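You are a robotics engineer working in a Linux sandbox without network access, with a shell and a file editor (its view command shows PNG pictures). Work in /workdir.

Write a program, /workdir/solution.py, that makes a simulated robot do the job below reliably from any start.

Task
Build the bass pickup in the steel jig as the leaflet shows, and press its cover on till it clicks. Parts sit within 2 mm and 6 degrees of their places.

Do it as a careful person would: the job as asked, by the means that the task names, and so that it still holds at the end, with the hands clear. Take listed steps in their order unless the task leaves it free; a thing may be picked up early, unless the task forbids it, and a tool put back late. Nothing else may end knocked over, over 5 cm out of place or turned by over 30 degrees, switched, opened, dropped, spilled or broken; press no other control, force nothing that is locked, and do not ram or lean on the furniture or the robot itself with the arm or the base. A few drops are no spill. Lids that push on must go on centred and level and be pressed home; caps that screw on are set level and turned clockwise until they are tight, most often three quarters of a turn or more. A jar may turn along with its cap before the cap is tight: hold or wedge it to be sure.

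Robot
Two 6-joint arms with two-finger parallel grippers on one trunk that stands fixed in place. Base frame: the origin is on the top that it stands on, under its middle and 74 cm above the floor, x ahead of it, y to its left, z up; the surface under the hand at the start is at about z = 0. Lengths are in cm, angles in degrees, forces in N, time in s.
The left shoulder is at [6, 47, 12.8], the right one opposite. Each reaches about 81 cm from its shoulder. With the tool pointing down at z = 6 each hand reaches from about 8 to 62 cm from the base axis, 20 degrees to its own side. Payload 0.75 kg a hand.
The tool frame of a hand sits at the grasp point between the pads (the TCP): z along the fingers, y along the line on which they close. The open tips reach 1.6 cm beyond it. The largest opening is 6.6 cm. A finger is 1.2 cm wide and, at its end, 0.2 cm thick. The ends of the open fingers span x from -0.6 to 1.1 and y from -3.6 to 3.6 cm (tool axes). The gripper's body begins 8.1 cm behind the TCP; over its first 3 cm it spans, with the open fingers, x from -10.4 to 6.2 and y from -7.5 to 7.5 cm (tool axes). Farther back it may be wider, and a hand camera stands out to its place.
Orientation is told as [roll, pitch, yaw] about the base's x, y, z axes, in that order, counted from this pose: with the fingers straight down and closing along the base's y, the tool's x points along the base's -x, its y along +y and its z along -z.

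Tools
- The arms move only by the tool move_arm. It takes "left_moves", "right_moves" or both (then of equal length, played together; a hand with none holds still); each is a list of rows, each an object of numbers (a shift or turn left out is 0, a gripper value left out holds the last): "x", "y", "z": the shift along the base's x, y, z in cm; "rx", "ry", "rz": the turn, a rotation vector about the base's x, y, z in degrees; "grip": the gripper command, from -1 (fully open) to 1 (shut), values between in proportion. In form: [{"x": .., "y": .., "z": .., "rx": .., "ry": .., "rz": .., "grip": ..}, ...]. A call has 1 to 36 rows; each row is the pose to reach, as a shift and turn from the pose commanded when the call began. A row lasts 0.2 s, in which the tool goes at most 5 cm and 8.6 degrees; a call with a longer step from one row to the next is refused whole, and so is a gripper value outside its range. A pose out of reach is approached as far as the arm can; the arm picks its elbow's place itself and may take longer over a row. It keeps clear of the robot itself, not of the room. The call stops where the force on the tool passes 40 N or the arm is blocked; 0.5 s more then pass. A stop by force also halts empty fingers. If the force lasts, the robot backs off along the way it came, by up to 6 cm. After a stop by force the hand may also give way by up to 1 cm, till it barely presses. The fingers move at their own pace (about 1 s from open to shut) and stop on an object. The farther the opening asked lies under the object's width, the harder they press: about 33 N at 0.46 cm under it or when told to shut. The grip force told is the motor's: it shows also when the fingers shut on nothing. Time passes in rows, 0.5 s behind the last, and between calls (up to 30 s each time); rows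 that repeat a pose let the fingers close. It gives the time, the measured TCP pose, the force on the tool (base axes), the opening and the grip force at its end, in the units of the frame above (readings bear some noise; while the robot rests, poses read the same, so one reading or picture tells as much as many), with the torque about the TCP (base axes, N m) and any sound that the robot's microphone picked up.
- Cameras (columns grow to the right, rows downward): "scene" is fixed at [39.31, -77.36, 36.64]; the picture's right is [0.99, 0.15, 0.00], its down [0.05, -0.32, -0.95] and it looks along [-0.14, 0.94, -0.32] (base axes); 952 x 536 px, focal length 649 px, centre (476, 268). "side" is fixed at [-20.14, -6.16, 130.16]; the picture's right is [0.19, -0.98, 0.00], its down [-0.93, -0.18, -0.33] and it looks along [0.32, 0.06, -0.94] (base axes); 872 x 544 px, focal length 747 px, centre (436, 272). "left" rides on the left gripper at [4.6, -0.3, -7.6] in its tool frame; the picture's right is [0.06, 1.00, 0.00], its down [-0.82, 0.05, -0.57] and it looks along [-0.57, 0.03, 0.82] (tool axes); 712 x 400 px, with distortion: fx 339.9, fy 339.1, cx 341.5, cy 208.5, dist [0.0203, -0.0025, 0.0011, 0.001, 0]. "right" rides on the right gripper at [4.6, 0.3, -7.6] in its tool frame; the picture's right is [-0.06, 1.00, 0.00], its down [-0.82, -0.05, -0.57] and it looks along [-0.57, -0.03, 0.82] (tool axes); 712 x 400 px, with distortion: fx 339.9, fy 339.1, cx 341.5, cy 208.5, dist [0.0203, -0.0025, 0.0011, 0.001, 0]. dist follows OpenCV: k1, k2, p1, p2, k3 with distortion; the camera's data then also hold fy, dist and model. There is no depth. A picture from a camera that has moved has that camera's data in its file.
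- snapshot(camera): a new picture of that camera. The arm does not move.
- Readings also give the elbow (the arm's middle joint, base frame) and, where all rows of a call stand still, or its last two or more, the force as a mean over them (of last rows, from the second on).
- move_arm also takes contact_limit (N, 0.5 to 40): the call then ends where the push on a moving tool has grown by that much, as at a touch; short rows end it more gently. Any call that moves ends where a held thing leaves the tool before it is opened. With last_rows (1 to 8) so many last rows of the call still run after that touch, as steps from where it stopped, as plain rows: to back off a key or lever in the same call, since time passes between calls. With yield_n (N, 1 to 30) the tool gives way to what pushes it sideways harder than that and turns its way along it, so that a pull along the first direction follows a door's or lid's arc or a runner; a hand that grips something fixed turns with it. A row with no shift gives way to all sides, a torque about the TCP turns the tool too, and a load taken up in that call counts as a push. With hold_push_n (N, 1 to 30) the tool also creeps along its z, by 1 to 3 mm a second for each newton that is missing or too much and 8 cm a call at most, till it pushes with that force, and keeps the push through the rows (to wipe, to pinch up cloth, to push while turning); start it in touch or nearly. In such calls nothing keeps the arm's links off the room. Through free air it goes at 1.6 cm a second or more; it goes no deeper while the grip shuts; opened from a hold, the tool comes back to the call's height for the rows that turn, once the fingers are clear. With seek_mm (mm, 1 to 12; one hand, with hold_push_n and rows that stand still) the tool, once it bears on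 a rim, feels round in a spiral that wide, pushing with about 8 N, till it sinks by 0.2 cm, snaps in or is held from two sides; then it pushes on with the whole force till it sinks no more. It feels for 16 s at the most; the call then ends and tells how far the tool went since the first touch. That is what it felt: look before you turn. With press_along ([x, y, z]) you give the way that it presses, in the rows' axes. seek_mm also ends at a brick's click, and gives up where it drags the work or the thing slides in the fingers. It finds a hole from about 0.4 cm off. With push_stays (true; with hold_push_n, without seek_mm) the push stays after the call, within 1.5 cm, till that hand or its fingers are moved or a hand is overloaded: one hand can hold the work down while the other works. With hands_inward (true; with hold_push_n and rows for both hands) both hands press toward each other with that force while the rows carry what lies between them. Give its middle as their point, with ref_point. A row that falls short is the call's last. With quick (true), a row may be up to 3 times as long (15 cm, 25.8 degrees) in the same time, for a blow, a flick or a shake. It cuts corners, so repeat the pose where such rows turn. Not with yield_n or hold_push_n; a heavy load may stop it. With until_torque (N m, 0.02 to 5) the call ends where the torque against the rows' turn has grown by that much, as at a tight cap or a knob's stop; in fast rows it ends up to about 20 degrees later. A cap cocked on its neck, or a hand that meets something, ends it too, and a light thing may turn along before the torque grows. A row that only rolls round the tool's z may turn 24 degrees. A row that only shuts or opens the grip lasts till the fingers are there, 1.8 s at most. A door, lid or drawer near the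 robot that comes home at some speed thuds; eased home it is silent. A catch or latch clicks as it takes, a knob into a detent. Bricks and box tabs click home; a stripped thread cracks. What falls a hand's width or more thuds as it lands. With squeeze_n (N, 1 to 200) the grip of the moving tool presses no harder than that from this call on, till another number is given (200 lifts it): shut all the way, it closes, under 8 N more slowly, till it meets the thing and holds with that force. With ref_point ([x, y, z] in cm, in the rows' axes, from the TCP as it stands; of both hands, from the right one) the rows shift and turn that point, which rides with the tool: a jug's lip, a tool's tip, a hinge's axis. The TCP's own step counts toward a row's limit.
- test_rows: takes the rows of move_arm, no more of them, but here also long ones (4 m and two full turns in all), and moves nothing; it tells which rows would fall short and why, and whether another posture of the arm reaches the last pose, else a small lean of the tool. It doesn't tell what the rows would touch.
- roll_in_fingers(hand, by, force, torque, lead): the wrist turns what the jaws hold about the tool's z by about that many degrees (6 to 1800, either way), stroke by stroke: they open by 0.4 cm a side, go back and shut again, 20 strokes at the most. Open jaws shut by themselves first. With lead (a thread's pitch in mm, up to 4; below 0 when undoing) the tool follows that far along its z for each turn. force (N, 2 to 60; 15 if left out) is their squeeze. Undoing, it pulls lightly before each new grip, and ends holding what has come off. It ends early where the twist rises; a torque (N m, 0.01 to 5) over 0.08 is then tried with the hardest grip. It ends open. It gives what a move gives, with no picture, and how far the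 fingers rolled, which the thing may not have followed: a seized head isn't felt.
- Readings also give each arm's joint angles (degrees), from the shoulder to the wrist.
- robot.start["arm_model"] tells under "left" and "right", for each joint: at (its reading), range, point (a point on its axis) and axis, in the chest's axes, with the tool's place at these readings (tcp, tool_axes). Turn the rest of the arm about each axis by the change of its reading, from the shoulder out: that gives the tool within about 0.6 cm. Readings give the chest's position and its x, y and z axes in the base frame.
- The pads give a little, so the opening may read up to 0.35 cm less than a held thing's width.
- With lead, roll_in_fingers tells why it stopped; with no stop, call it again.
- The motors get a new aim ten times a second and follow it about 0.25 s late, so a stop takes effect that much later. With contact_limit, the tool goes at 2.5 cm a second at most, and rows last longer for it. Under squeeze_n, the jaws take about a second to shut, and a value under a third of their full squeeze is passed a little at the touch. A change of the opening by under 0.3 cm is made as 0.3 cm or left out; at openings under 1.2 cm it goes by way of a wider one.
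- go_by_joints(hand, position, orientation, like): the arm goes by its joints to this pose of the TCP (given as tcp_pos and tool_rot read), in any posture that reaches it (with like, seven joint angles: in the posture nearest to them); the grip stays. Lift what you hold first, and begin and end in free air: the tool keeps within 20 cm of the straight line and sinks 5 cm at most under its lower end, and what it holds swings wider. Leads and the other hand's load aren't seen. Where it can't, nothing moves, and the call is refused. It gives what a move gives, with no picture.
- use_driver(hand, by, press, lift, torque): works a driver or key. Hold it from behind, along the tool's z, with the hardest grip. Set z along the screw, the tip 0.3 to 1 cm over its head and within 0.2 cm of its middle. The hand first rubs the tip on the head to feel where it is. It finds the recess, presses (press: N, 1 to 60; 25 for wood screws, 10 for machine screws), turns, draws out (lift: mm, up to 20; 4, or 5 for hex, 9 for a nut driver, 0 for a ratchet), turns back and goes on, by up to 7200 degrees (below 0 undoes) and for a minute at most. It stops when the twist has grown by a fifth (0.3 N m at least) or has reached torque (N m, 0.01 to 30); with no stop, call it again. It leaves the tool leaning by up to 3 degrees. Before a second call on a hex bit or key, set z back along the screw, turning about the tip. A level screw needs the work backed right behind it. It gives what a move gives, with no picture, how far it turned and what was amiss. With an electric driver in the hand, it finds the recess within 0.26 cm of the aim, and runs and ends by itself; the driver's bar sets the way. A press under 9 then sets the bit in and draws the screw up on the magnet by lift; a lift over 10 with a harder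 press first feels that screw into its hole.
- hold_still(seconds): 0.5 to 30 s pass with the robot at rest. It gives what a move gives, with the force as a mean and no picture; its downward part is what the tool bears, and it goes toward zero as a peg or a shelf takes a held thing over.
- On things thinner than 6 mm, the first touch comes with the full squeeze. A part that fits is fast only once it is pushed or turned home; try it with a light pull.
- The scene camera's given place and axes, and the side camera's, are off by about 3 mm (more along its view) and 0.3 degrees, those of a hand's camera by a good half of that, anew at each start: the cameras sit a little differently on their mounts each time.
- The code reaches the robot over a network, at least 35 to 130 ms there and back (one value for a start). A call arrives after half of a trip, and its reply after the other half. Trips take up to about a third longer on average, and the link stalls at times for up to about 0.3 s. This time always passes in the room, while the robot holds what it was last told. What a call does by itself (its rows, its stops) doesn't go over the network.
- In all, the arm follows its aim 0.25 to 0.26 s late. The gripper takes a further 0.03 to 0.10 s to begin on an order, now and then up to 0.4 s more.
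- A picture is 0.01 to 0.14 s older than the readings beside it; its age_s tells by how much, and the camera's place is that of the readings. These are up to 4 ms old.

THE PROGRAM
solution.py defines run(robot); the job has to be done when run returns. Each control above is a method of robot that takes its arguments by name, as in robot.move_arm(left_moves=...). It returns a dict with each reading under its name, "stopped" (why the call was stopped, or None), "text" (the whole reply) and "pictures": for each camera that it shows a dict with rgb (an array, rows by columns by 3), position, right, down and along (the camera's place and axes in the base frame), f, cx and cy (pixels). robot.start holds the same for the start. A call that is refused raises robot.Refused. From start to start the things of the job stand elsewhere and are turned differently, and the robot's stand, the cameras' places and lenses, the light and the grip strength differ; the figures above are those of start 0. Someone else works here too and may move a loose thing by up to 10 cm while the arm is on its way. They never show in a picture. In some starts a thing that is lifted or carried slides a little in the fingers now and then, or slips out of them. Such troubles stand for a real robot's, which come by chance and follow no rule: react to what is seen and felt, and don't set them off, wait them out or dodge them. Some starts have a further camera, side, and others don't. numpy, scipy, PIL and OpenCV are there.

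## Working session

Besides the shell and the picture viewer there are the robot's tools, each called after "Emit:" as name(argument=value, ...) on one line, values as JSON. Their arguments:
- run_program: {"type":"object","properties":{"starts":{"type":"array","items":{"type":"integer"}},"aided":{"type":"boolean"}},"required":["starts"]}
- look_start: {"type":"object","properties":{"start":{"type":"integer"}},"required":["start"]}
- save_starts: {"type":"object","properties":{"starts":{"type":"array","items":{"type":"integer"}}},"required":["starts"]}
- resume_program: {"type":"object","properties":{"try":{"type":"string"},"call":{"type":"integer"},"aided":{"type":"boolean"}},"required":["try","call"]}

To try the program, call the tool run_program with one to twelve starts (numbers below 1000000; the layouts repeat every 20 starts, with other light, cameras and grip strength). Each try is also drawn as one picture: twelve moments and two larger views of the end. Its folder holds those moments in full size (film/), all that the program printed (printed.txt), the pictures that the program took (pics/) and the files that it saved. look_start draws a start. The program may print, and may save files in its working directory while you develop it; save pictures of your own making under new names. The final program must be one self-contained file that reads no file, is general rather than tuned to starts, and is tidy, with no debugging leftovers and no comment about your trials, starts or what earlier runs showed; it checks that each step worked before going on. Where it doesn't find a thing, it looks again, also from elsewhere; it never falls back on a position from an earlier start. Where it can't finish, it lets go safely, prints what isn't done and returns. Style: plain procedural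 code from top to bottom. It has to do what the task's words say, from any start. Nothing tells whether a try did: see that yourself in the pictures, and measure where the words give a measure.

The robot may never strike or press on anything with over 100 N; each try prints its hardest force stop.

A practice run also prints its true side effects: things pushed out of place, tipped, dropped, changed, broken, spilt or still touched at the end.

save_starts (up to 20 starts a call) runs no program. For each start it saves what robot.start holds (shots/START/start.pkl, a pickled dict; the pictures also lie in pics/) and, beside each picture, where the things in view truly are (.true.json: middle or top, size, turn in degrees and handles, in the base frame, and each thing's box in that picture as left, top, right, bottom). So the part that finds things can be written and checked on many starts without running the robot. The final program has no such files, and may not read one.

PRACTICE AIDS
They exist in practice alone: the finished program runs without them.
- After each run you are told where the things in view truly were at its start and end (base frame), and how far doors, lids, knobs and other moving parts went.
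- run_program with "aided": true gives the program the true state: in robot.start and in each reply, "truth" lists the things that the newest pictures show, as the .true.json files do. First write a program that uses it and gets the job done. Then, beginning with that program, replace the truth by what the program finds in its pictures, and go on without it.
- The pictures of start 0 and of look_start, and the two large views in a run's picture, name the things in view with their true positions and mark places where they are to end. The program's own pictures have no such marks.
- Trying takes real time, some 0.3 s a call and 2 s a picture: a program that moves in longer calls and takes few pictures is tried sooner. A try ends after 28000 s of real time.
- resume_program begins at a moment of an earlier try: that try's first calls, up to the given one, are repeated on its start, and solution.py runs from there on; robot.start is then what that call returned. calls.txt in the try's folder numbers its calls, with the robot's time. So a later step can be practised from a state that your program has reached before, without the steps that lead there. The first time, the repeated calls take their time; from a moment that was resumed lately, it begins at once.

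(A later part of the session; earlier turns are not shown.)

```bash
cd /workdir; cat parts/p4*.py
```

```text
# ---------------------------------------------------------------- finding things

CELL = 0.25
MAP_X, MAP_Y = np.arange(-6, 64, CELL), np.arange(-52, 52, CELL)
BOARD, RACK = 0.9, 1.6
LEAFLET_LEAN = 0.65
COLOUR = {"jig": "steel", "plate": "red", "cover": "pale", "coil": "dull", "bar": "dull"}
NEEDED = {"cover": 1, "plate": 1, "coil": 2, "bar": 2, "pole": 8}
HALF_TURN = turn(2, 180)


def colours(view):
    """Masks of the kinds of surface in a view, judged against the table's green."""
    if "colours" not in view["cache"]:
        logs = np.log(cv2.GaussianBlur(view["image"], (0, 0), 1.0) + 6)
        tone = np.dstack([logs[..., 0] - logs[..., 1], logs[..., 2] - logs[..., 1], logs[..., 1]])
        table = (tone[..., 0] < -0.1) & (tone[..., 0] + tone[..., 1] < -0.27) & (view["free"] > 0)
        if table.sum() > 4000:
            arms[view["hand"]]["table tone"] = np.median(tone[table], 0)
        red, blue, light = np.moveaxis(tone - arms[view["hand"]]["table tone"], -1, 0)
        grey = (blue > 0.09) & (red > 0.1) & (red < 0.45)
        view["cache"]["colours"] = {
            "wood": (red > 0.42) & (red < 0.66) & (blue < 0.06) & (blue > -0.25),
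            "red": (red > 0.72) & (blue > -0.27),
            "steel": grey & (light > -0.3),
            "polished": (abs(red - 0.27) < 0.11) & (blue > 0.04) & (light > -1),
            "dull": (grey & (light < 0.45)) | ((light < -0.9) & (red > 0.1)),
            "pale": (red > 0.17) & (red < 0.42) & (blue > -0.15) & (light > 0.1)}
    return view["cache"]["colours"]


def top_view(view, colour, height):
    """A map of a level plane: 1 where it shows that colour, -1 where another, 0 where it is not seen."""
    x, y = grid(MAP_X, MAP_Y)
    seen = apply(invert(camera_pose(view)), np.c_[x, y, np.full(len(x), height)])
    pixels = project(view, seen)
    pixels[(seen[:, 2] < 3) | (np.linalg.norm(seen, axis=1) > 48)] = -9
    signs = ((colours(view)[colour] * 2.0 - 1) * view["free"]).astype(np.float32)
    return cv2.remap(signs, pixels.reshape(len(MAP_X), -1, 2).astype(np.float32), None, cv2.INTER_LINEAR)


def on_plane(view, pixels, height):
    """Where the rays through some pixels meet a level plane."""
    camera = camera_pose(view)
    matrix = np.array([[view["focal"][0], 0, view["centre"][0]], [0, view["focal"][1], view["centre"][1]], [0, 0, 1]])
    flat = cv2.undistortPoints(np.reshape(pixels, (-1, 1, 2)).astype(float), matrix, np.array(view["dist"], float))[:, 0]
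    rays = np.c_[flat, np.ones(len(flat))] @ camera[:3, :3].T
    return camera[:3, 3] + rays * (height - camera[2, 3]) / np.minimum(rays[:, 2:], -1e-3)


def on_table(x, y):
    """Whether a place is clear of the leaflet and of the robot's own mast and feet."""
    foot, right, left = state["leaflet"]
    return (((x < foot - 0.5) | ((x < foot + 10) & ((y < right) | (y > left))))
            & (np.hypot(x, y) > 6.5) & (np.hypot(x - 6, abs(y) - 47) > 11.5))


def rectangles(view, kind, count):
    """The places and headings at which a patch of a part's colour and outline shows best."""
    length, width, height = SIZE[kind]
    plane = top_view(view, COLOUR[kind], {"jig": 0, "bar": RACK}.get(kind, 0.6) + height)
    plane *= on_table(MAP_X[:, None], MAP_Y)
    rows, columns = np.nonzero(plane > 0.5)
    if len(rows) * CELL ** 2 < 0.3 * length * width:
        return []
    reach = int(length / 2 / CELL) + 10
    top, left = max(rows.min() - reach, 0), max(columns.min() - reach, 0)
    plane = plane[top:rows.max() + reach, left:columns.max() + reach]
    x, y = np.mgrid[-reach:reach + 1, -reach:reach + 1] * CELL
    yaws, scores = np.arange(0, 180, 7.5), []
    for angle in np.radians(yaws):
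        beyond = np.maximum(abs(x * np.cos(angle) + y * np.sin(angle)) - length / 2,
                            abs(y * np.cos(angle) - x * np.sin(angle)) - width / 2)
        inside, around = beyond < 0, (beyond > 0.2) & (beyond < 0.8)
        kernel = 0.6 * inside / inside.sum() - 0.4 * around / around.sum()
        scores.append(cv2.filter2D(plane, -1, kernel.astype(np.float32), borderType=cv2.BORDER_CONSTANT))
    best, yaw = np.max(scores, 0), yaws[np.argmax(scores, 0)]
    peaks = np.argwhere((best == cv2.dilate(best, np.ones((9, 9)))) & (best > 0.42))
    return [(MAP_X[top + i], MAP_Y[left + j], yaw[i, j]) for i, j in sorted(peaks, key=lambda at: -best[tuple(at)])[:count]]


def resting_poses(kind, x, y, yaw):
    """The ways in which a part may lie there: flat, or tipped over the edge of a board."""
    flat = {"jig": (0,), "bar": (0, BOARD, RACK)}.get(kind, (0, BOARD))
    tips = {"jig": (), "bar": (), "coil": (-30, -14, 14, 30)}.get(kind, (-13, 13))
    middle = SIZE[kind][2] / 2
    return [shift(x, y, z + middle) @ lean @ turn(2, yaw + twist) @ shift(z=-middle)
            for z, lean in [(z, np.eye(4)) for z in flat] + [(0.8, turn(axis, tip)) for axis in (0, 1) for tip in tips]
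            for twist in (-4, 0, 4)]


def spread_of(view, kind, match):
    """How far a fitted pose may be off: by the fit itself and, the farther away, by the arm's errors."""
    eye = invert(match["pose"])[:3, 3]
    spread = np.linalg.inv(match["knowledge"]) + np.diag([0.02 + 0.0003 * eye @ eye] * 3 + [0.0001 * eye @ eye] * 3) ** 2
    if "pole" in kind:
        sight = unit(eye - [0, 0, SIZE[kind][2]])
        spread[:3, :3] += 0.4 * np.outer(sight, sight)
    return spread


def colour_agrees(view, kind, pose):
    """Whether a part's top has its colour at this pose, and what lies around it has not."""
    length, width, height = SIZE[kind]
    inside = edge_rectangle(DECK if kind == "plate" else height, length / 2 - 0.3, width / 2 - 0.3, 0.2)
    around = edge_rectangle(height, length / 2 + 0.8, width / 2 + 0.8, 0.2)
    shares = []
    for points in (inside, around):
        pixels = project(view, apply(pose, points[:, :3]))
        x, y = np.round(pixels[is_free(view, pixels)]).astype(int).T
        shares.append(colours(view)[COLOUR[kind]][y, x].sum() / max(len(x), 1))
    return shares[0] > 0.75 and shares[1] < 0.45


def ground(point, margin=0):
    """The height of the table or of a board at a place, or within a margin of it."""
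    near = [np.all(abs(invert(pose) @ [*point[:2], 0, 1])[:2] < half + margin) for pose, half in state["boards"]]
    return BOARD if any(near) else 0


def spot_parts(view, kind):
    """The fits of all parts of a kind that show clearly in a view."""
    to_camera, found = invert(camera_pose(view)), []
    for x, y, yaw in rectangles(view, kind, 4 if COLOUR[kind] == "dull" else 2):
        poses = [to_camera @ pose for pose in resting_poses(kind, x, y, yaw)]
        radius = int(np.clip(550 / poses[0][2, 3], 14, 44))
        lean = 0.01 if kind == "bar" else 0.25
        match = locate(view, MODELS[kind], poses, [1, 1, 0.8, lean, lean, 0.2], radius, 6, (0, 0, SIZE[kind][2]))
        if match["share"] > (0.72 if kind == "bar" else 0.62) and match["count"] > 0.35 * len(MODELS[kind]["edges"]) \
                and colour_agrees(view, kind, match["pose"]):
            found.append(match)
    return found


def spot_poles(view, level=None):
    """The kinds and fits of the poles in a view: patches of polished steel, round if one stands, oblong if it lies."""
    to_camera, found = invert(camera_pose(view)), []
    mask = cv2.morphologyEx(colours(view)["polished"] * view["free"], cv2.MORPH_OPEN, np.ones((3, 3)))
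    _, labels, stats, middles = cv2.connectedComponentsWithStats(mask)
    cut_off = labels[cv2.erode(view["free"], np.ones((5, 5)), borderValue=0) == 0]
    for label in np.setdiff1d(np.flatnonzero((stats[:, 4] > 30) & (stats[:, 4] < 4000)), cut_off):
        rows, columns = np.nonzero(labels == label)
        fullness = len(rows) / (4 * np.pi * np.sqrt(np.linalg.det(np.cov(rows, columns) + np.eye(2) / 12)))
        light = view["image"][rows, columns].mean(1)
        glints = np.percentile(light, 90) > 1.3 * np.median(light)
        for kind, top, (shortest, longest) in (("pole", 1.8, (0.33, 0.6)), ("lying pole", 0.7, (0.8, 1.25))):
            base = ground(on_plane(view, middles[label], top + BOARD / 2)[0]) if level is None else level
            points = on_plane(view, np.c_[columns, rows], base + top)[:, :2]
            spreads, axes = np.linalg.eigh(np.cov(points.T))
            narrow, wide = 2 * np.sqrt(abs(spreads))
            if fullness > 0.925 and 0.3 < narrow < 0.57 and shortest < wide < longest and (glints or kind == "pole"):
                yaw = 0 if kind == "pole" else np.degrees(np.arctan2(axes[1, 1], axes[0, 1]))
                found.append((kind, {"pose": to_camera @ shift(*points.mean(0), base) @ turn(2, yaw), "share": fullness,
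                                     "count": len(rows), "knowledge": np.diag([30.0, 30, 30, 100, 100, 20]) ** 2}))
    return found


def middle_of(thing):
    return (thing["pose"] @ [0, 0, SIZE[thing["kind"]][2] / 2, 1])[:3]


def covers(thing, point, margin):
    """Whether a point lies over a thing's outline."""
    local = invert(thing["pose"]) @ [*point[:2], middle_of(thing)[2], 1]
    return np.all(abs(local[:2]) < np.array(SIZE[thing["kind"]][:2]) / 2 + margin)


def forget(thing):
    state["things"] = [other for other in state["things"] if other is not thing]


def loose(kind):
    """The known loose parts of a kind, standing or lying."""
    return [thing for thing in state["things"] if thing["kind"].split()[-1] == kind.split()[-1]]


def update(thing, pose, spread):
    """Merges a new measurement into what is known of a thing, or starts afresh if the two disagree."""
    if pose[:3, 0] @ thing["pose"][:3, 0] < 0:
        flip = np.diag([-1.0, -1, 1] * 2)
        pose, spread = pose @ HALF_TURN, flip @ spread @ flip
    change = to_twist(invert(thing["pose"]) @ pose)
    weight = np.linalg.inv(thing["spread"] + spread)
    gain = thing["spread"] @ weight
    if change @ weight @ change < 30:
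        pose = thing["pose"] @ from_twist(gain @ change)
        spread = (np.eye(6) - gain) @ thing["spread"] + np.diag([0.04] * 3 + [0.004] * 3) ** 2
    thing.update(pose=pose, spread=spread)
    for twin in loose(thing["kind"]):
        if twin is not thing and covers(thing, middle_of(twin), 0.1):
            forget(twin)


def missing(kind):
    return NEEDED[kind] - sum(built == kind for built, _ in state["built"])


def notice(views, skip=None):
    """Adds the loose parts that show in some views to the list of things."""
    jig = {"kind": "jig", "pose": jig_pose()}
    for view, sought in ((view, sought) for sought in NEEDED if missing(sought) for view in views):
        for kind, match in spot_poles(view) if sought == "pole" else [(sought, match) for match in spot_parts(view, sought)]:
            new = {"kind": kind, "pose": camera_pose(view) @ match["pose"], "spread": spread_of(view, kind, match),
                   "merit": merit(match)}
            middle = middle_of(new)
            if not -0.8 < middle[2] - SIZE[kind][2] / 2 < ground(middle, 3) + 1.6 \
                    or not on_table(*middle[:2]) or covers(jig, middle, 0.2) \
                    or any(covers(thing, middle, 0) for thing in state["things"]
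                           if sought not in thing["kind"] and SIZE[thing["kind"]][0] > SIZE[kind][0]):
                continue
            old = next((thing for thing in loose(kind) if covers(thing, middle, 0.6)), None)
            if old is None or (old is not skip and old["kind"] != kind):
                forget(old)
                state["things"].append(new)
            elif old is not skip and new["merit"] > 0.8 * old["merit"]:
                update(old, new["pose"], new["spread"])
                old["merit"] = max(old["merit"], new["merit"])


def map_table(views):
    """Finds the two boards and the foot of the leaflet that leans behind the jig."""
    square = np.ones((5, 5), np.uint8)
    paper = sum(cv2.morphologyEx(((top_view(view, "steel", 0) > 0.5) | (top_view(view, "pale", 0) > 0.5)).astype(np.uint8),
                                 cv2.MORPH_OPEN, square) for view in views) > 0
    paper[MAP_X < state["jig"][0] + 8] = False
    rows = np.flatnonzero(paper[:, abs(MAP_Y - state["jig"][1]) < 9].sum(1) * CELL > 8)
    if len(rows):
        edge = MAP_Y[paper[rows[0]:rows[0] + 8].any(0) & (abs(MAP_Y - state["jig"][1]) < 32)]
        state["leaflet"] = MAP_X[rows[0]] - CELL, edge.min() - 0.5, edge.max() + 0.5
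    planes = np.array([top_view(view, "wood", BOARD) for view in views])
    wood = ((planes > 0.5).sum(0) > 0.4 * (planes != 0).sum(0)) & (MAP_X < state["leaflet"][0])[:, None]
    wood = cv2.morphologyEx(cv2.morphologyEx(wood.astype(np.uint8), cv2.MORPH_OPEN, square), cv2.MORPH_CLOSE, square)
    state["boards"] = []
    for side in (1, -1):
        rows, columns = np.nonzero(wood * ((MAP_Y - state["jig"][1]) * side > 0))
        if len(rows) * CELL ** 2 > 50:
            middle, size, yaw = cv2.minAreaRect(np.c_[MAP_X[rows], MAP_Y[columns]].astype(np.float32))
            state["boards"].append((shift(*middle) @ turn(2, yaw), np.array(size) / 2 + CELL / 2))


def weight_of(match, length, angle):
    spread = np.linalg.inv(match["knowledge"]) + np.diag([length] * 3 + [angle] * 3) ** 2
    return np.linalg.cholesky(np.linalg.inv(spread)).T


def sight_fingers(views):
    """Measures how the camera sits on the hand, from the fingers' outline against the brightest of some views."""
    hand, image = views[0]["hand"], np.max([view["image"] for view in views], 0)
    view = dict(views[0], image=image, free=np.ones_like(views[0]["free"]))
    match = max((fit(view, finger_model(view["opening"]), guess @ invert(arms[hand]["mount"]),
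                     [0.3, 0.3, 0.4, 0.005, 0.005, 0.005], reaches=(14, 10, 6, 4, 3, 2, 2))
                 for guess in shift(*grid([-0.3, 0, 0.3], [-0.25, 0, 0.25]))), key=merit)
    if match["share"] > 0.75:
        arms[hand]["finger sightings"] = [(match["pose"], weight_of(match, 0.012, 0.01))]
        arms[hand]["errors"][14:] = to_twist(invert(match["pose"] @ arms[hand]["mount"]))


def sight_jig(view):
    """Looks for the empty jig in a view and, if it shows, improves the calibration with it."""
    for match in sorted(spot_parts(view, "jig"), key=merit)[-1:]:
        pose = camera_pose(view) @ match["pose"]
        if abs(pose[2, 3]) > 3 or tilt(pose) > 12:
            return False
        if "jig" not in state:
            state["jig"] = np.array([pose[0, 3], pose[1, 3], heading(pose) % 180])
        if np.linalg.norm(pose[:2, 3] - state["jig"][:2]) > 7:
            return False
        if pose[:3, 0] @ jig_pose()[:3, 0] < 0:
            match = fit(view, MODELS["jig"], match["pose"] @ HALF_TURN, [1, 1, 1, 0.2, 0.2, 0.2], reaches=(2, 2))
        arms[view["hand"]]["jig sightings"].append((view["q"], match["pose"], weight_of(match, 0.03, 0.002)))
        calibrate()
        return True
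    return False
```

```bash
cd /workdir; cat parts/p5*.py parts/p6*.py
```

```text
# ---------------------------------------------------------------- planning

GRIP_DEPTH = {"plate": 0.45, "bar": 0.36, "coil": 0.4, "pole": 0.55, "lying pole": 0.72, "cover": 0.9}
GRIP_SPOTS = {"plate": {-4.0: 0, 4.0: 0.5}, "bar": {0.0: 0, -0.8: 0.8, 0.8: 0.8},
              "coil": {-1.0: 0, 0.5: 0.2, -2.5: 0.5, 2.5: 0.9}, "pole": {0.0: 0},
              "lying pole": {0.0: 0, -0.3: 0.2, 0.3: 0.2, -0.55: 0.5, 0.55: 0.5},
              "cover": {-3.2: 0, -1.0: 1.0, 1.0: 1.2, 3.2: 1.2}}
GAP_TO_TAKE, GAP_TO_LET_GO = 1.1, 0.5
STANDING_PITCH = 36
PITCHES = {"pole": [*range(-32, 33, 8), 36, 40], "lying pole": [-24, -12, 0, 12, 24, STANDING_PITCH]}
DETOUR = 4
POCKET_FLOOR = 1.75


def work_pose():
    """The frame of the work: the jig's, but for how the base plate sits in the play of its pocket."""
    return jig_pose() @ state["offset"]


def seat_of(kind, number):
    """Where a part belongs, in the frame of the work."""
    x, y, z = {"plate": (0, 0, 0), "bar": (0, ROWS[number % 2], FLOOR), "coil": (0, ROWS[number % 2], LEDGE + 0.1),
               "pole": (HOLES[number % 4], ROWS[number // 4], LEDGE), "cover": (0, 0, 0.25)}[kind]
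    return shift(x, y, POCKET_FLOOR + z)


def gripper_points(opening):
    """Points on the fingers, and on the rest of the gripper, in the tool frame."""
    up, across, outer, side = grid([0, 0.4, 0.8, 1.3, 2, 3, 4.5], [0, 0.5, 1], [0, 1], [1, -1])
    fingers = np.c_[(1 - across) * (TIP_BACK[0] - 0.42 * up) + across * (TIP_FRONT[0] + 0.2 * up),
                    side * (opening / 2 + outer * (0.22 + 0.42 * up)), 1.6 - up]
    corners = ((2.9, opening / 2 + 3.2, -4), (-2.5, opening / 2 + 3.2, -4), (3, 7.5, -8.1), (-4.3, 7.5, -8.1),
               (-7, 5, -8.6), (-10.5, 4, -9.1), (-11.4, 4, -11.8), (5.3, 2.5, -7.4), (6.2, 2.5, -8.7))
    return fingers, np.array([(x, y, z) for x, half, z in corners for y in np.linspace(-half, half, int(half) + 1)])


def obstacles(skip=None):
    """Everything on the table but one thing, as poses with boxes."""
    boxes = [(pose, block(0, 0, *half - 0.25, -1, BOARD)) for pose, half in state["boards"]]
    if "jig" in state:
        boxes.append((jig_pose(), block(0, 0, 7.2, 4.5, -1, 2)))
    posed = [(thing["kind"], thing["pose"]) for thing in state["things"] if thing is not skip]
    for kind, pose in posed + [(kind, work_pose() @ seat_of(kind, number)) for kind, number in state["built"]]:
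        boxes += [(pose, box) for box in MODELS[kind]["blocks"]]
    return boxes


def before_leaflet(points):
    return (state["leaflet"][0] + LEAFLET_LEAN * points[..., 2] - points[..., 0]) / np.hypot(1, LEAFLET_LEAN)


def room_at(points, skip=None, reach=2):
    """How far points are from the things on the table, as far as that is within reach."""
    beside = np.maximum(state["leaflet"][1] - points[..., 1], points[..., 1] - state["leaflet"][2])
    room = np.minimum(np.maximum(before_leaflet(points), beside) - 0.5, np.hypot(points[..., 0], points[..., 1]) - 5.5)
    low, high = points.reshape(-1, 3).min(0), points.reshape(-1, 3).max(0)
    for pose, box in obstacles(skip):
        corners = apply(pose, block_corners(np.array(box)))
        if np.all(corners.min(0) < high + reach) and np.all(corners.max(0) > low - reach):
            local = apply(invert(pose), points)
            room = np.minimum(room, np.maximum(box[:3] - local, local - box[3:]).max(-1))
    return room


def room_around(tools, opening, skip=None):
    """How much free room the gripper has at each of some poses."""
    fingers, rest = gripper_points(opening)
    points = apply(tools, np.vstack([fingers, rest]))
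    room = np.minimum(points[..., 2], room_at(points, skip))
    return np.minimum(room[..., :len(fingers)].min(-1), room[..., len(fingers):].min(-1) - 0.7)


def room_at_foot(hand, q, opening):
    """How far the gripper stays from the zone round its arm's foot that the robot keeps clear."""
    room, folded = np.full(len(q), np.inf), q[:, 2] > 132
    points = apply(forward(hand, q[folded]), np.vstack(gripper_points(opening)))
    radius, height = np.hypot(points[..., 0] - 6, points[..., 1] - 47 * SIDE[hand]), points[..., 2]
    room[folded] = np.minimum(np.maximum(radius - 10.8, height - 8.4), np.maximum(radius - 4.3, height - 15)).min(-1)
    return room


def posture_cost(hand, tools, opening=WIDEST):
    """Grows as the arm nears its limits at a pose or just above it, and is endless beyond them."""
    cost = 0
    for lift in (0, 2.5):
        q = joints_for(hand, shift(z=lift) @ tools)
        room = (np.minimum(q - JOINT_LOW, JOINT_HIGH - q) / [2.5, 8, 28, 20, 8, 10])
        at_foot = (room_at_foot(hand, q * (room.min(-1, keepdims=True) > 0), opening) + 0.3) / 2.2
        strain = (np.clip(1 - np.c_[room, at_foot], 0, 1) ** 2) @ [1, 1, 1, 1, 1, 1, 4]
        cost = cost + np.where((room.min(-1) > 0) & (at_foot > 0), strain, np.inf)
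        for refused in arms[hand]["refused"]:
            cost = cost + 3 * np.exp(-np.square((q - refused) / [8, 10, 10, 20, 12, 30]).sum(-1))
    return cost


def crowding_cost(room):
    return np.where(room > 0.06, np.clip(1 - room / 0.7, 0, 1) ** 2 * 2, np.inf)


def spins(kind):
    return np.arange(0, 360, 15 if kind == "pole" else 180)


def grasp_pose(kind, spin, spot, pitch, roll):
    """The tool's pose in the frame of the part that it pinches."""
    height = (SIZE[kind][2] - GRIP_DEPTH[kind]
              + 0.35 * (abs(np.sin(np.radians(pitch))) - SIZE[kind][1] * abs(np.sin(np.radians(roll)))))
    return turn(2, spin) @ shift(spot, 0, height) @ turn(0, roll) @ turn(1, pitch) @ TOOL_DOWN @ shift(*-PINCH)


def plan_placing(hand, kind, grasp, seat):
    """The cost of the best way to bring a held part to its seat, and the turn of the part about the seat for it."""
    spin, lean = grid(spins(kind), [0] if kind == "pole" else [0, 2.5, 5])
    level = shift(*-seat[:3, 3]) @ seat
    turns = invert(level) @ turn(1, lean) @ level @ turn(2, spin)
    tools = seat @ turns @ grasp
    room = room_around(shift(z=0.7) @ tools, SIZE[kind][1] + GAP_TO_LET_GO)
    cost = posture_cost(hand, tools) + 0.3 * crowding_cost(room) + (lean / 3.5) ** 2
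    if kind == "pole":
        cost += 0.4 * (tools[:, :3, 1] @ seat[:3, 0]) ** 2
    return cost.min(), turns[cost.argmin()]


def ways_to_hold(kind, seat):
    """For each hand, spot and pitch: the cost of holding a part so, and that of bringing it to its seat so."""
    ways = {}
    for hand in SIDE:
        for spot, cost in GRIP_SPOTS[kind].items():
            for pitch in PITCHES.get(kind, range(-32, 33, 8)):
                holding = cost + ((pitch - (8 if kind == "pole" else 2)) / 26) ** 2
                if kind != "lying pole":
                    ways[hand, spot, pitch] = holding, plan_placing(hand, kind, grasp_pose(kind, 0, spot, pitch, 0), seat)[0]
                elif pitch != STANDING_PITCH or spot == 0:
                    ways[hand, spot, pitch] = -1.5 if pitch == STANDING_PITCH else holding, 0
    return ways


def plan_grasp(thing, seat, keep=None):
    """The best hand, grasp and opening for taking a thing. A kept plan is left only for a much better one.

    A grasp that does not get the part to its seat costs the detour of putting it down and taking it anew.
    """
    kind, plans = thing["kind"], []
    ways = ways_to_hold(kind, seat)
    detour = min(placing for _, placing in ways.values()) + DETOUR
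    openings = np.minimum(SIZE[kind][1] + np.array([GAP_TO_TAKE, 0.6, 0]), WIDEST)
    for hand in SIDE:
        options = np.array([(*way[1:], holding + min(placing, detour)) for way, (holding, placing) in ways.items() if way[0] == hand])
        spin, option, roll = grid(spins(kind), np.arange(len(options)), [0] if "pole" in kind else np.arange(-20, 21, 5))
        spot, pitch, cost = options[option].T
        grasps = grasp_pose(kind, spin, spot, pitch, roll)
        tools = thing["pose"] @ grasps
        wide, narrow, shut = (room_around(tools, opening, thing) for opening in openings)
        crowding = np.array([crowding_cost(np.minimum(wide, shut)), crowding_cost(np.minimum(narrow, shut)) + 1.5])
        cost = (cost + (roll / 6.5) ** 2 + crowding.min(0) + posture_cost(hand, tools, openings[0])
                + 0.4 * (hand != state["working"]) + 0.5 * (tools[:, 1, 3] * SIDE[hand] < -20))
        if keep and keep[0] == hand:
            cost -= 0.8 * np.exp(-(np.linalg.norm(to_twist(invert(keep[1]) @ tools)[:, 3:], axis=1) / 0.25) ** 2)
        best = cost.argmin()
        plans.append((cost[best], hand, grasps[best], openings[crowding[:, best].argmin()]))
    cost, *plan = min(plans, key=lambda plan: plan[0])
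    if not np.isfinite(cost):
        raise Trouble("neither hand can take the %s where it lies" % kind)
    return plan


def holding_cost(kind, hand, tools):
    """The cost of having a hand at each of some poses by a part on the table."""
    cost = np.where(tools[:, 1, 3] * SIDE[hand] > -18, posture_cost(hand, tools), np.inf)
    near = np.isfinite(cost)
    if near.any():
        cost[near] += crowding_cost(room_around(shift(z=0.3) @ tools[near], SIZE[kind][1] + GAP_TO_TAKE) - 0.3)
    return cost


def clear_place(hand, kind, grasp, later=None):
    """The best pose on the bare table for a held part, if it is to be taken again with a later hand and grasp."""
    x, y, yaw = grid(np.arange(9, 50, 2.0), np.arange(-40, 44, 2.0), np.arange(0, 360, 30))
    poses, here = shift(x, y) @ turn(2, yaw), tool_now(hand)
    underside = np.stack(grid(np.linspace(-0.5, 0.5, 7), [-0.5, 0, 0.5], [0]), 1) * SIZE[kind]
    room = room_at(apply(poses, underside), reach=99).min(-1)
    cost = np.clip(1 - room / 4, 0, 1) + np.hypot(x - here[0, 3], y - here[1, 3]) / 30
    poses, cost = (values[on_table(x, y) & (room > 1.3)] for values in (poses, cost))
    cost += holding_cost(kind, hand, poses @ grasp)
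    poses, cost = (values[np.isfinite(cost)] for values in (poses, cost))
    if not len(cost):
        raise Trouble("there is no room to put the %s down" % kind)
    if later:
        cost += np.min([holding_cost(kind, later[0], poses @ spin @ later[1]) for spin in turn(2, [0, 180])], 0).clip(0, 12)
    return poses[cost.argmin()]


def raised(tools, points):
    """The poses lifted until the gripper and its load pass over the table's things and clear of the leaflet."""
    tops = [apply(pose, block_corners(np.array(box)))[:, 2].max() for pose, box in obstacles()]
    points = apply(tools, points)
    lift = np.maximum(max(tops + [3.4]) + 1 - points[..., 2],
                      (1.2 - before_leaflet(points)) * np.hypot(1, LEAFLET_LEAN) / LEAFLET_LEAN)
    return shift(z=np.clip(lift.max(-1), 0, 22)) @ tools


def within_limits(q):
    return np.clip(q, JOINT_LOW, JOINT_HIGH)


def travel(hand, goal, opening=None, load=None):
    """Lifts the tool, takes it across by its joints and lowers it to a pose."""
    points = np.vstack(gripper_points(max(opening or 0, read_opening(hand))) + (() if load is None else (load,)))
    start = tool_now(hand)
    ends = within_limits(joints_for(hand, raised(np.array([start, goal]), points)))
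    length = np.linalg.norm(to_twist(invert(start) @ goal)[:3])
    count = int(max(length / 3.8, abs(ends[1] - ends[0]).max() / 6)) + 2
    across = raised(tool_pose(hand, np.linspace(*ends, count + 1)), points)
    rise, sink = ([shift(*(high - low)[:3, 3] * share) @ low for share in (0.15, 0.5, 0.85) if high[2, 3] > low[2, 3] + 0.5]
                  for low, high in ((start, across[0]), (goal, across[-1])))
    follow(hand, within_limits(joints_for(hand, np.array(rise + list(across) + sink[::-1] + [goal]))), opening, learn=0.3)


def viewpoint(x, y, z, pitch, yaw=0):
    return shift(x, y, z) @ turn(2, yaw) @ turn(1, pitch) @ TOOL_DOWN


def park(hand):
    travel(hand, viewpoint(20, 41 * SIDE[hand], 22, 20))


def take_turn(hand):
    """Makes room for one hand by parking the other."""
    if state["working"] != hand:
        park(state["working"])
    state["working"] = hand


# ---------------------------------------------------------------- looking around

LANES = {"left": (36, 23, 10), "right": (-30, -18, -6)}


def sweep(hand, rows, aside=0):
    """Takes pictures of one side of the table from some rows of viewpoints."""
    take_turn(hand)
    views, lanes = [], LANES[hand]
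    for x in rows:
        for y in lanes:
            travel(hand, viewpoint(x, y + aside * SIDE[hand], 20, 30 if x < 20 else 25), WIDEST)
            views.append(look(hand))
        lanes = lanes[::-1]
    return views


def looking_at(x, y, z, distance, pitch, yaw):
    """The tool's pose at which its camera has a point at some distance, just over the fingertips in its picture."""
    return viewpoint(x, y, z, pitch, yaw) @ shift(0.34 * distance - 4.6, 0, 7.6 - 0.94 * distance)


def study_jig(hand):
    """Looks at the jig from several sides, which tells the errors of this arm."""
    take_turn(hand)
    pitch, swing, x, y = grid([-20, -5, 10, 25], [0, -20, 20], [-2, 0, 2], [-3, 0, 3])
    for yaw, distance, liked in ((0, 21, 25), (90, 17, 10), (130, 20, -5), (-90, 17, -5), (-45, 19, 10)):
        tools = looking_at(state["jig"][0] + x, state["jig"][1] + y, 2, distance, pitch, yaw * SIDE[hand] + swing)
        cost = (posture_cost(hand, tools) + ((pitch - liked) / 25) ** 2 + (swing / 30) ** 2 + (np.hypot(x, y) / 4) ** 2
                + np.where(room_around(tools, WIDEST) > 2.5, 0, np.inf))
        if np.isfinite(cost.min()):
            travel(hand, tools[cost.argmin()], WIDEST)
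            sight_jig(look(hand))
    if len(arms[hand]["jig sightings"]) < 2 or not arms[hand]["finger sightings"]:
        raise Trouble("the %s camera cannot make out the jig and its own fingers" % hand)


def survey():
    """Finds the jig, calibrates both arms on it and maps the table."""
    for hand in SIDE:
        first = make_view(hand, state["robot"].start["pictures"][hand])
        park(hand)
        sight_fingers([first, look(hand)])
    views = []
    for aside in (0, -6):
        for hand in SIDE:
            views += sweep(hand, (14 - aside, 30), aside)
            sight_fingers(views[-6:])
            for view in views[-6:]:
                sight_jig(view)
        if "jig" in state:
            break
    else:
        raise Trouble("the jig is nowhere to be seen")
    map_table(views)
    for hand in ("right", "left"):
        take_turn(hand)
        if state["leaflet"][0] > 44:
            views += sweep(hand, (min(state["leaflet"][0] - 8, 46),))
        study_jig(hand)
    map_table(views)
    notice(views)


def look_at(x, y, height, liked=25):
    """Looks down on a place with the tool's pitch near a liked one, at first sight from nearly over it."""
    pitch, yaw, back, aside = grid([25, 10, -5], [0, -35, 35], [0, -4, -8, 4], [0, -4, 4])
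    tools = shift(x + back, y + aside) @ turn(2, yaw) @ viewpoint(-0.45 * (25 - pitch) - 2, 0, height, pitch)
    cost = (((liked - pitch) / 25) ** 2 + (yaw / 70) ** 2 + (back / 5) ** 2 + (aside / 5) ** 2
            + np.where(room_around(tools, WIDEST) > 2, 0, np.inf))
    costs = {hand: cost + posture_cost(hand, tools) + 1.5 * (hand != state["working"])
             + np.where(tools[:, 1, 3] * SIDE[hand] > -22, 0, np.inf) for hand in SIDE}
    hand = min(costs, key=lambda hand: costs[hand].min())
    if not np.isfinite(costs[hand].min()):
        return []
    take_turn(hand)
    travel(hand, tools[costs[hand].argmin()], WIDEST)
    return [look(hand)]


def look_about(point):
    """Looks for things that have come to lie near a place."""
    notice([view for aside in (-6, 6) for view in look_at(point[0], point[1] + aside, 16)])


def search(kind, attempt):
    """Looks over the table again, from new places, until another part of this kind shows."""
    known, side = len(loose(kind)), -1 if kind in ("pole", "cover") else 1
    rows = np.arange(12 + 4 * (attempt % 3), min(state["leaflet"][0] + 3, 56), 12)
    for lane in (1, 2, 3, 0, -1, -2, -3):
        for x in rows:
            notice(look_at(x, state["jig"][1] + side * (11 * lane + 4 * (attempt % 3 - 1)), 15))
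            if len(loose(kind)) > known:
                return
        rows = rows[::-1]
```

```bash
cd /workdir; sed -n 1,290p parts/p7*.py
```

```text
# ---------------------------------------------------------------- taking and putting down

def outline(kind, pose):
    return apply(pose, block_corners(np.array(block(0, 0, SIZE[kind][0] / 2, SIZE[kind][1] / 2, 0, SIZE[kind][2]))))


def holds(hand, kind):
    return -0.45 < read_opening(hand) - SIZE[kind][1] < 0.3


def turned_about(pose, pivot, axis, angles):
    return pose @ shift(*pivot) @ turn(axis, np.array(angles)) @ shift(*-np.array(pivot))


def see_again(view, thing):
    """Finds a loose thing again in a close view. Returns how far it is from where it was taken to be."""
    kind, camera, before = thing["kind"], camera_pose(view), middle_of(thing)
    expected = invert(camera) @ thing["pose"]
    if "pole" in kind:
        matches = [match for seen, match in spot_poles(view, thing["pose"][2, 3])
                   if seen == kind and np.linalg.norm((match["pose"] - expected)[:3, 3]) < 1.6]
    else:
        top, lean = (0, 0, SIZE[kind][2]), thing.get("lean", 0.02 if kind == "bar" else 0.1)
        poses = turned_about(expected, top, 0, (0, -15, 15, -30, 30) if kind == "coil" else (0,))
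        match = locate(view, MODELS[kind], poses, [0.5, 0.5, 0.35, lean, lean, 0.08], int(300 / expected[2, 3]), 2 * len(poses), top)
        matches = [match] if match["share"] > 0.55 and match["count"] > 0.3 * len(MODELS[kind]["edges"]) else []
    if not matches:
        return np.inf
    update(thing, camera @ matches[0]["pose"], spread_of(view, kind, matches[0]))
    return np.linalg.norm(middle_of(thing) - before)


def rest_on_level(thing):
    """A pole's height is hard to see, but it rests either on the table or on a board."""
    height, spread = thing["pose"][2, 3], thing["spread"]
    if "pole" in thing["kind"] and height < BOARD + 0.6:
        gain = spread[:3, 2] / (spread[2, 2] + 0.1 ** 2)
        thing["pose"] = thing["pose"] @ shift(*gain * ((BOARD if height > BOARD / 2 else 0) - height))


def approach(thing, seat):
    """Goes to a thing and looks at it from closer and closer. Returns the hand, grasp and opening for it."""
    kept, sure = None, False
    for _ in range(7):
        hand, grasp, opening = plan_grasp(thing, seat, kept)
        tool = thing["pose"] @ grasp
        near = kept and kept[0] == hand and np.linalg.norm(to_twist(invert(kept[1]) @ tool) * [1, 1, 1, 5, 5, 5]) < 2.5
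        if near and sure:
            return hand, grasp, opening
        cramped = room_at_foot(hand, joints_for(hand, tool[None]), WIDEST)[0] < 1
        if near:
            glide(hand, thing["pose"] @ shift(z=1.8) @ grasp, opening if cramped else max(opening, 3.4))
        else:
            take_turn(hand)
            if cramped:
                set_opening(hand, opening)
            travel(hand, shift(z=6) @ tool, opening if cramped else WIDEST)
        view = look(hand)
        change = see_again(view, thing)
        if change > 2:
            break
        if near:
            rest_on_level(thing)
        else:
            notice([view], skip=thing)
        kept, sure = (hand, tool), near and change < 0.4
    forget(thing)
    look_about(middle_of(thing))
    raise Trouble("the %s is not where it was" % thing["kind"])


def pick_up(thing, seat):
    """Takes a thing. What is held is noted as the hand, the kind of part and the tool's pose in its frame."""
    kind = thing["kind"]
    hand, grasp, opening = approach(thing, seat)
    set_opening(hand, opening, 2)
    glide(hand, thing["pose"] @ shift(z=0.7) @ grasp)
    dip(hand, thing["pose"] @ grasp)
    settle(hand, thing["pose"] @ grasp, PINCH, 0.12, 0.12, 3)
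    reached = turn(2, np.degrees(np.arctan2(grasp[0, 1], grasp[1, 1]))) @ invert(thing["pose"]) @ tool_now(hand)
    spot, _, height = apply(reached, [PINCH])[0]
    forget(thing)
    state["held"] = hand, kind, viewpoint(spot, 0, height, np.degrees(np.arcsin(reached[2, 0]))) @ shift(*-PINCH)
    set_opening(hand, 0)
    if not holds(hand, kind):
        raise Trouble("the fingers missed the %s" % kind)


def let_go(gap):
    hand, kind, _ = state.pop("held")
    set_opening(hand, min(max(SIZE[kind][1], read_opening(hand)) + gap, WIDEST))
    glide(hand, shift(z=3.5) @ tool_now(hand))


def put_down(later=None):
    """Sets what is held on a clear patch of the table, where it can be taken with a later hand and grasp."""
    hand, kind, grasp = state["held"]
    grasp = shift(z=max(0.15 - apply(grasp, gripper_points(SIZE[kind][1])[0])[:, 2].min(), 0)) @ grasp
    place = clear_place(hand, kind, grasp, later)
    travel(hand, shift(z=1.2) @ place @ grasp, load=outline(kind, invert(grasp)))
    glide(hand, shift(z=-0.05) @ place @ grasp, pace=0.35)
    settle(hand, place @ grasp, invert(grasp)[:3, 3], 0.3, 0.12)
    if not holds(hand, kind):
        raise Trouble("the %s slipped out of the fingers" % kind)
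    let_go(0.8)
    state["things"].append({"kind": kind, "pose": place, "spread": np.diag([0.4, 0.4, 0.1, 0.02, 0.02, 0.1]) ** 2, "merit": 1})


def stand_up():
    """Stands a pole that was taken lying. If the hand could not lean far enough for that, lays it where it can."""
    hand, kind, grasp = state["held"]
    if tilt(grasp @ TOOL_DOWN) > STANDING_PITCH - 6:
        state["held"] = hand, "pole", shift(z=0.9) @ turn(1, -90) @ shift(z=-0.475) @ grasp
        put_down()
    else:
        put_down((hand, grasp_pose(kind, 0, 0, STANDING_PITCH, 0)))


def choose(kind, seat):
    """The surest loose part of this kind that a hand can take. Looks over the table again while there is none."""
    for attempt in range(4):
        if attempt:
            state["things"] = [thing for thing in state["things"] if kind not in thing["kind"] or "lean" in thing]
            search(kind, attempt)
        for thing in sorted(loose(kind), key=lambda thing: ("lean" not in thing, thing["kind"] != kind, -thing["merit"])):
            try:
                plan_grasp(thing, seat)
                return thing
            except Trouble as trouble:
                print(trouble)
                for other in state["things"]:
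                    if kind not in other["kind"] and np.linalg.norm(middle_of(other) - middle_of(thing)) < 6:
                        forget(other)
    return None


# ---------------------------------------------------------------- seeing the work

PLAY = shift(*grid([-0.12, 0, 0.12], [-0.12, 0, 0.12]))


def moved_model(shape, pose):
    edges = shape["edges"]
    corners = [apply(pose, block_corners(box)) for box in shape["blocks"]]
    return model([np.c_[apply(pose, edges[:, :3]), edges[:, 3:6] @ pose[:3, :3].T, edges[:, 6:]]],
                 [[*points.min(0), *points.max(0)] for points in corners])


def work_model(names):
    """The edges of the jig or of built parts in the frame of the work, hidden by all that stands there."""
    shapes = {step: moved_model(MODELS[step[0]], seat_of(*step)) for step in state["built"]}
    shapes["jig"] = moved_model(MODELS["jig"], invert(state["offset"]))
    edges = np.vstack([shapes[name]["edges"] for name in names])
    return model([edges[edges[:, 2] > 1.95]], np.vstack([shape["blocks"] for shape in shapes.values()]), PLAY)


def is_clear(match):
    return match["count"] > 20 and match["share"] > 0.5


def note_offset(change, share=1.0):
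    """Notes that the base plate sits a little differently in the jig than was thought."""
    pose = state["offset"] @ from_twist(to_twist(change) * share)
    state["offset"] = shift(*np.clip(pose[:2, 3], -0.17, 0.17)) @ turn(2, np.clip(heading(pose), -2, 2))


def see_work(view, kind, seat, pose):
    """The work's pose in the camera's frame, going by the part that bears a seat and leaving out the one at a pose."""
    view, built = without(view, [outline(kind, pose)], 5), state["built"]
    expected = invert(camera_pose(view)) @ work_pose()
    shape, doubt = work_model(["jig"] + built), np.array([0.2, 0.2, 0.1, 0.006, 0.006, 0.01])
    whole = track(view, shape, [expected], doubt, 14)
    if not is_clear(whole):
        whole = max(whole, locate(view, shape, [expected], 3 * doubt, 44), key=merit)
    if whole["share"] < 0.35 or whole["count"] < 15:
        raise Trouble("the work in the jig cannot be made out")
    if not built:
        return whole["pose"]
    shape, doubt = work_model(built), [0.1, 0.1, 0.02, 0.002, 0.002, 0.012]
    parts = unslipped(view, shape, fit(view, shape, whole["pose"], doubt, reaches=(3, 2, 2)), doubt)
    if not is_clear(parts):
        return whole["pose"]
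    jig = fit(view, work_model(["jig"]), whole["pose"], doubt)
    if is_clear(jig):
        note_offset(invert(jig["pose"]) @ parts["pose"], 0.5)
    bearers = [("coil", int(seat[1, 3] < 0))] if kind == "pole" else [step for step in built if step[0] != "bar"]
    bearer = fit(view, work_model(bearers), parts["pose"], [0.04, 0.04, 0.01, 0.001, 0.001, 0.006], reaches=(3, 2, 2))
    return (bearer if is_clear(bearer) else parts)["pose"]


def see_seated(view, kind, seat):
    """The pose of a part at or near its seat, in the seat's frame, or None if it does not show there."""
    work = see_work(view, kind, seat, invert(camera_pose(view)) @ work_pose() @ seat)
    around = moved_model(work_model(["jig"]), invert(seat))["blocks"]
    shape = dict(MODELS[kind], blocks=np.vstack([MODELS[kind]["blocks"], around]))
    top = 0, 0, SIZE[kind][2]
    level = fit(view, shape, work @ seat, [0.08, 0.08, 0.03, 0.005, 0.005, 0.015], top)
    match = track(view, shape, [work @ seat], [0.3, 0.3, 0.3, 0.06, 0.06, 0.06], 20, top)
    if merit(level) > 0.9 * merit(match):
        match = level
    return invert(work @ seat) @ match["pose"] if match["share"] > 0.55 else None


def sits_well(kind, error):
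    """Whether every end of a part is close to where it belongs."""
    ends = np.array([[x, y, 2] for x, y in ((1, 0), (-1, 0), (0, 1), (0, -1))]) * SIZE[kind] / 2
    miss = apply(error, ends) - ends
    sideways, upward = {"coil": (0.3, 0.42), "cover": (0.3, 0.55)}.get(kind, (0.2, 0.22))
    return abs(miss[:, :2]).max() < sideways and miss[:, 2].max() < upward


def holds_pole(view, seat):
    """Whether a hole in a coil shows the end of a pole with a dark gap all round it. None if it is hidden."""
    pose = see_work(view, "pole", seat, invert(camera_pose(view)) @ work_pose() @ seat) @ seat
    rings = [(1.8, 0.12), (1.8, 0.28), (1.4, 0.85)] + [(1.7, radius) for radius in np.arange(0.4, 0.7, 0.04)]
    pixels = project(view, apply(pose, np.array([edge_circle(0, 0, *ring, 24)[:, :3] for ring in rings])))
    free = is_free(view, pixels).all(0)
    if free.mean() < 0.7:
        return None
    light = cv2.remap(view["image"], pixels[:, free].astype(np.float32), None, cv2.INTER_LINEAR).mean(2)
    end, coil, gap = np.percentile(light[:2], 30), np.median(light[2]), np.sort(light[3:].min(0))[-2]
    return bool(end > 0.85 * coil and gap < 1.2 * coil)


def is_seated(view, kind, number):
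    if kind == "pole":
        return holds_pole(view, seat_of(kind, number))
    error = see_seated(view, kind, seat_of(kind, number))
    return error is not None and sits_well(kind, error)


def review(kind):
    """Looks down on the work and, where two views agree, corrects the list of built parts of a kind."""
    doubted = [(kind, number) for number in range(NEEDED[kind]) if kind == "pole" or (kind, number) not in state["built"]]
    for aside in (-2, 2):
        views = look_at(state["jig"][0], state["jig"][1] + aside, 11)
        doubted = [step for step in doubted for view in views if is_seated(view, *step) == (step not in state["built"])]
        if not doubted:
            return
    state["built"] = [step for step in STEPS if (step in state["built"]) != (step in doubted)]


# ---------------------------------------------------------------- building

# The heights over its seat at which a part has to pass something closely.
RIMS = {"plate": [0.25], "bar": [0.38], "coil": [0.75], "pole": [1.4], "cover": [2.2, 0.9]}
STEPS = [(kind, number) for kind in ("plate", "bar", "coil", "pole", "cover") for number in range(NEEDED[kind])]


def see_pole_top(view):
    """The fit of the held pole's top, and how far that has moved between the fingers."""
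    hand, _, grasp = state["held"]
    expected, view = invert(grasp @ camera_mount(hand)), dict(view, free=np.ones_like(view["free"]))
    match = max((fit(view, POLE_TOP, expected @ step, [0.04, 0.02, 0.01, 0.002, 0.002, 0.002], (0, 0, 1.8), (2, 2))
                 for step in shift(np.arange(-0.48, 0.49, 0.06))), key=merit)
    return match, (invert(expected) @ match["pose"])[0, 3]


def see_held(view, leeway):
    """Measures anew how the held part sits in the fingers. A pole whose top moved beyond the leeway has pivoted."""
    hand, kind, grasp = state["held"]
    pinch, mount = apply(grasp, [PINCH])[0], camera_mount(hand)
    expected = invert(grasp @ mount)
    if kind == "pole":
        match, moved = see_pole_top(view)
        if abs(moved) > leeway:
            pitches = np.degrees(np.arcsin(np.clip(moved / (1.8 - pinch[2]), -0.6, 0.6))) * np.array([0.7, 1, 1.35])
            slid = fit(view, HELD_POLE, match["pose"], [0.04, 0.02, 0.04, 0.005, 0.01, 0.005], pinch)
            pivoted = max((fit(view, HELD_POLE, pose, [0.03, 0.02, 0.04, 0.005, 0.08, 0.005], pinch)
                           for pose in turned_about(expected, pinch, 1, pitches)), key=merit)
            match = slid if merit(slid) > 1.15 * merit(pivoted) else pivoted
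    else:
        match = track(view, MODELS[kind], turned_about(expected, pinch, 1, (0, -7, 7, -14, 14)),
                      [0.25, 0.05, 0.15, 0.05, 0.06, 0.03], 20, pinch)
    if match["share"] < 0.45:
        raise Trouble("the %s cannot be made out in the fingers" % kind)
    state["held"] = hand, kind, invert(mount @ match["pose"])


def take_aim(seat, leeway=None):
    """Looks at the held part and its seat. Returns the seat's pose and the part's miss, sideways and upward.

    A pole is measured anew only if a leeway is given. Otherwise its miss is endless if it has moved in the fingers.
    """
    hand, kind, _ = state["held"]
    view = look(hand)
    if not holds(hand, kind):
        raise Trouble("the %s slipped out of the fingers" % kind)
    if kind != "pole" or leeway:
        see_held(view, leeway)
```

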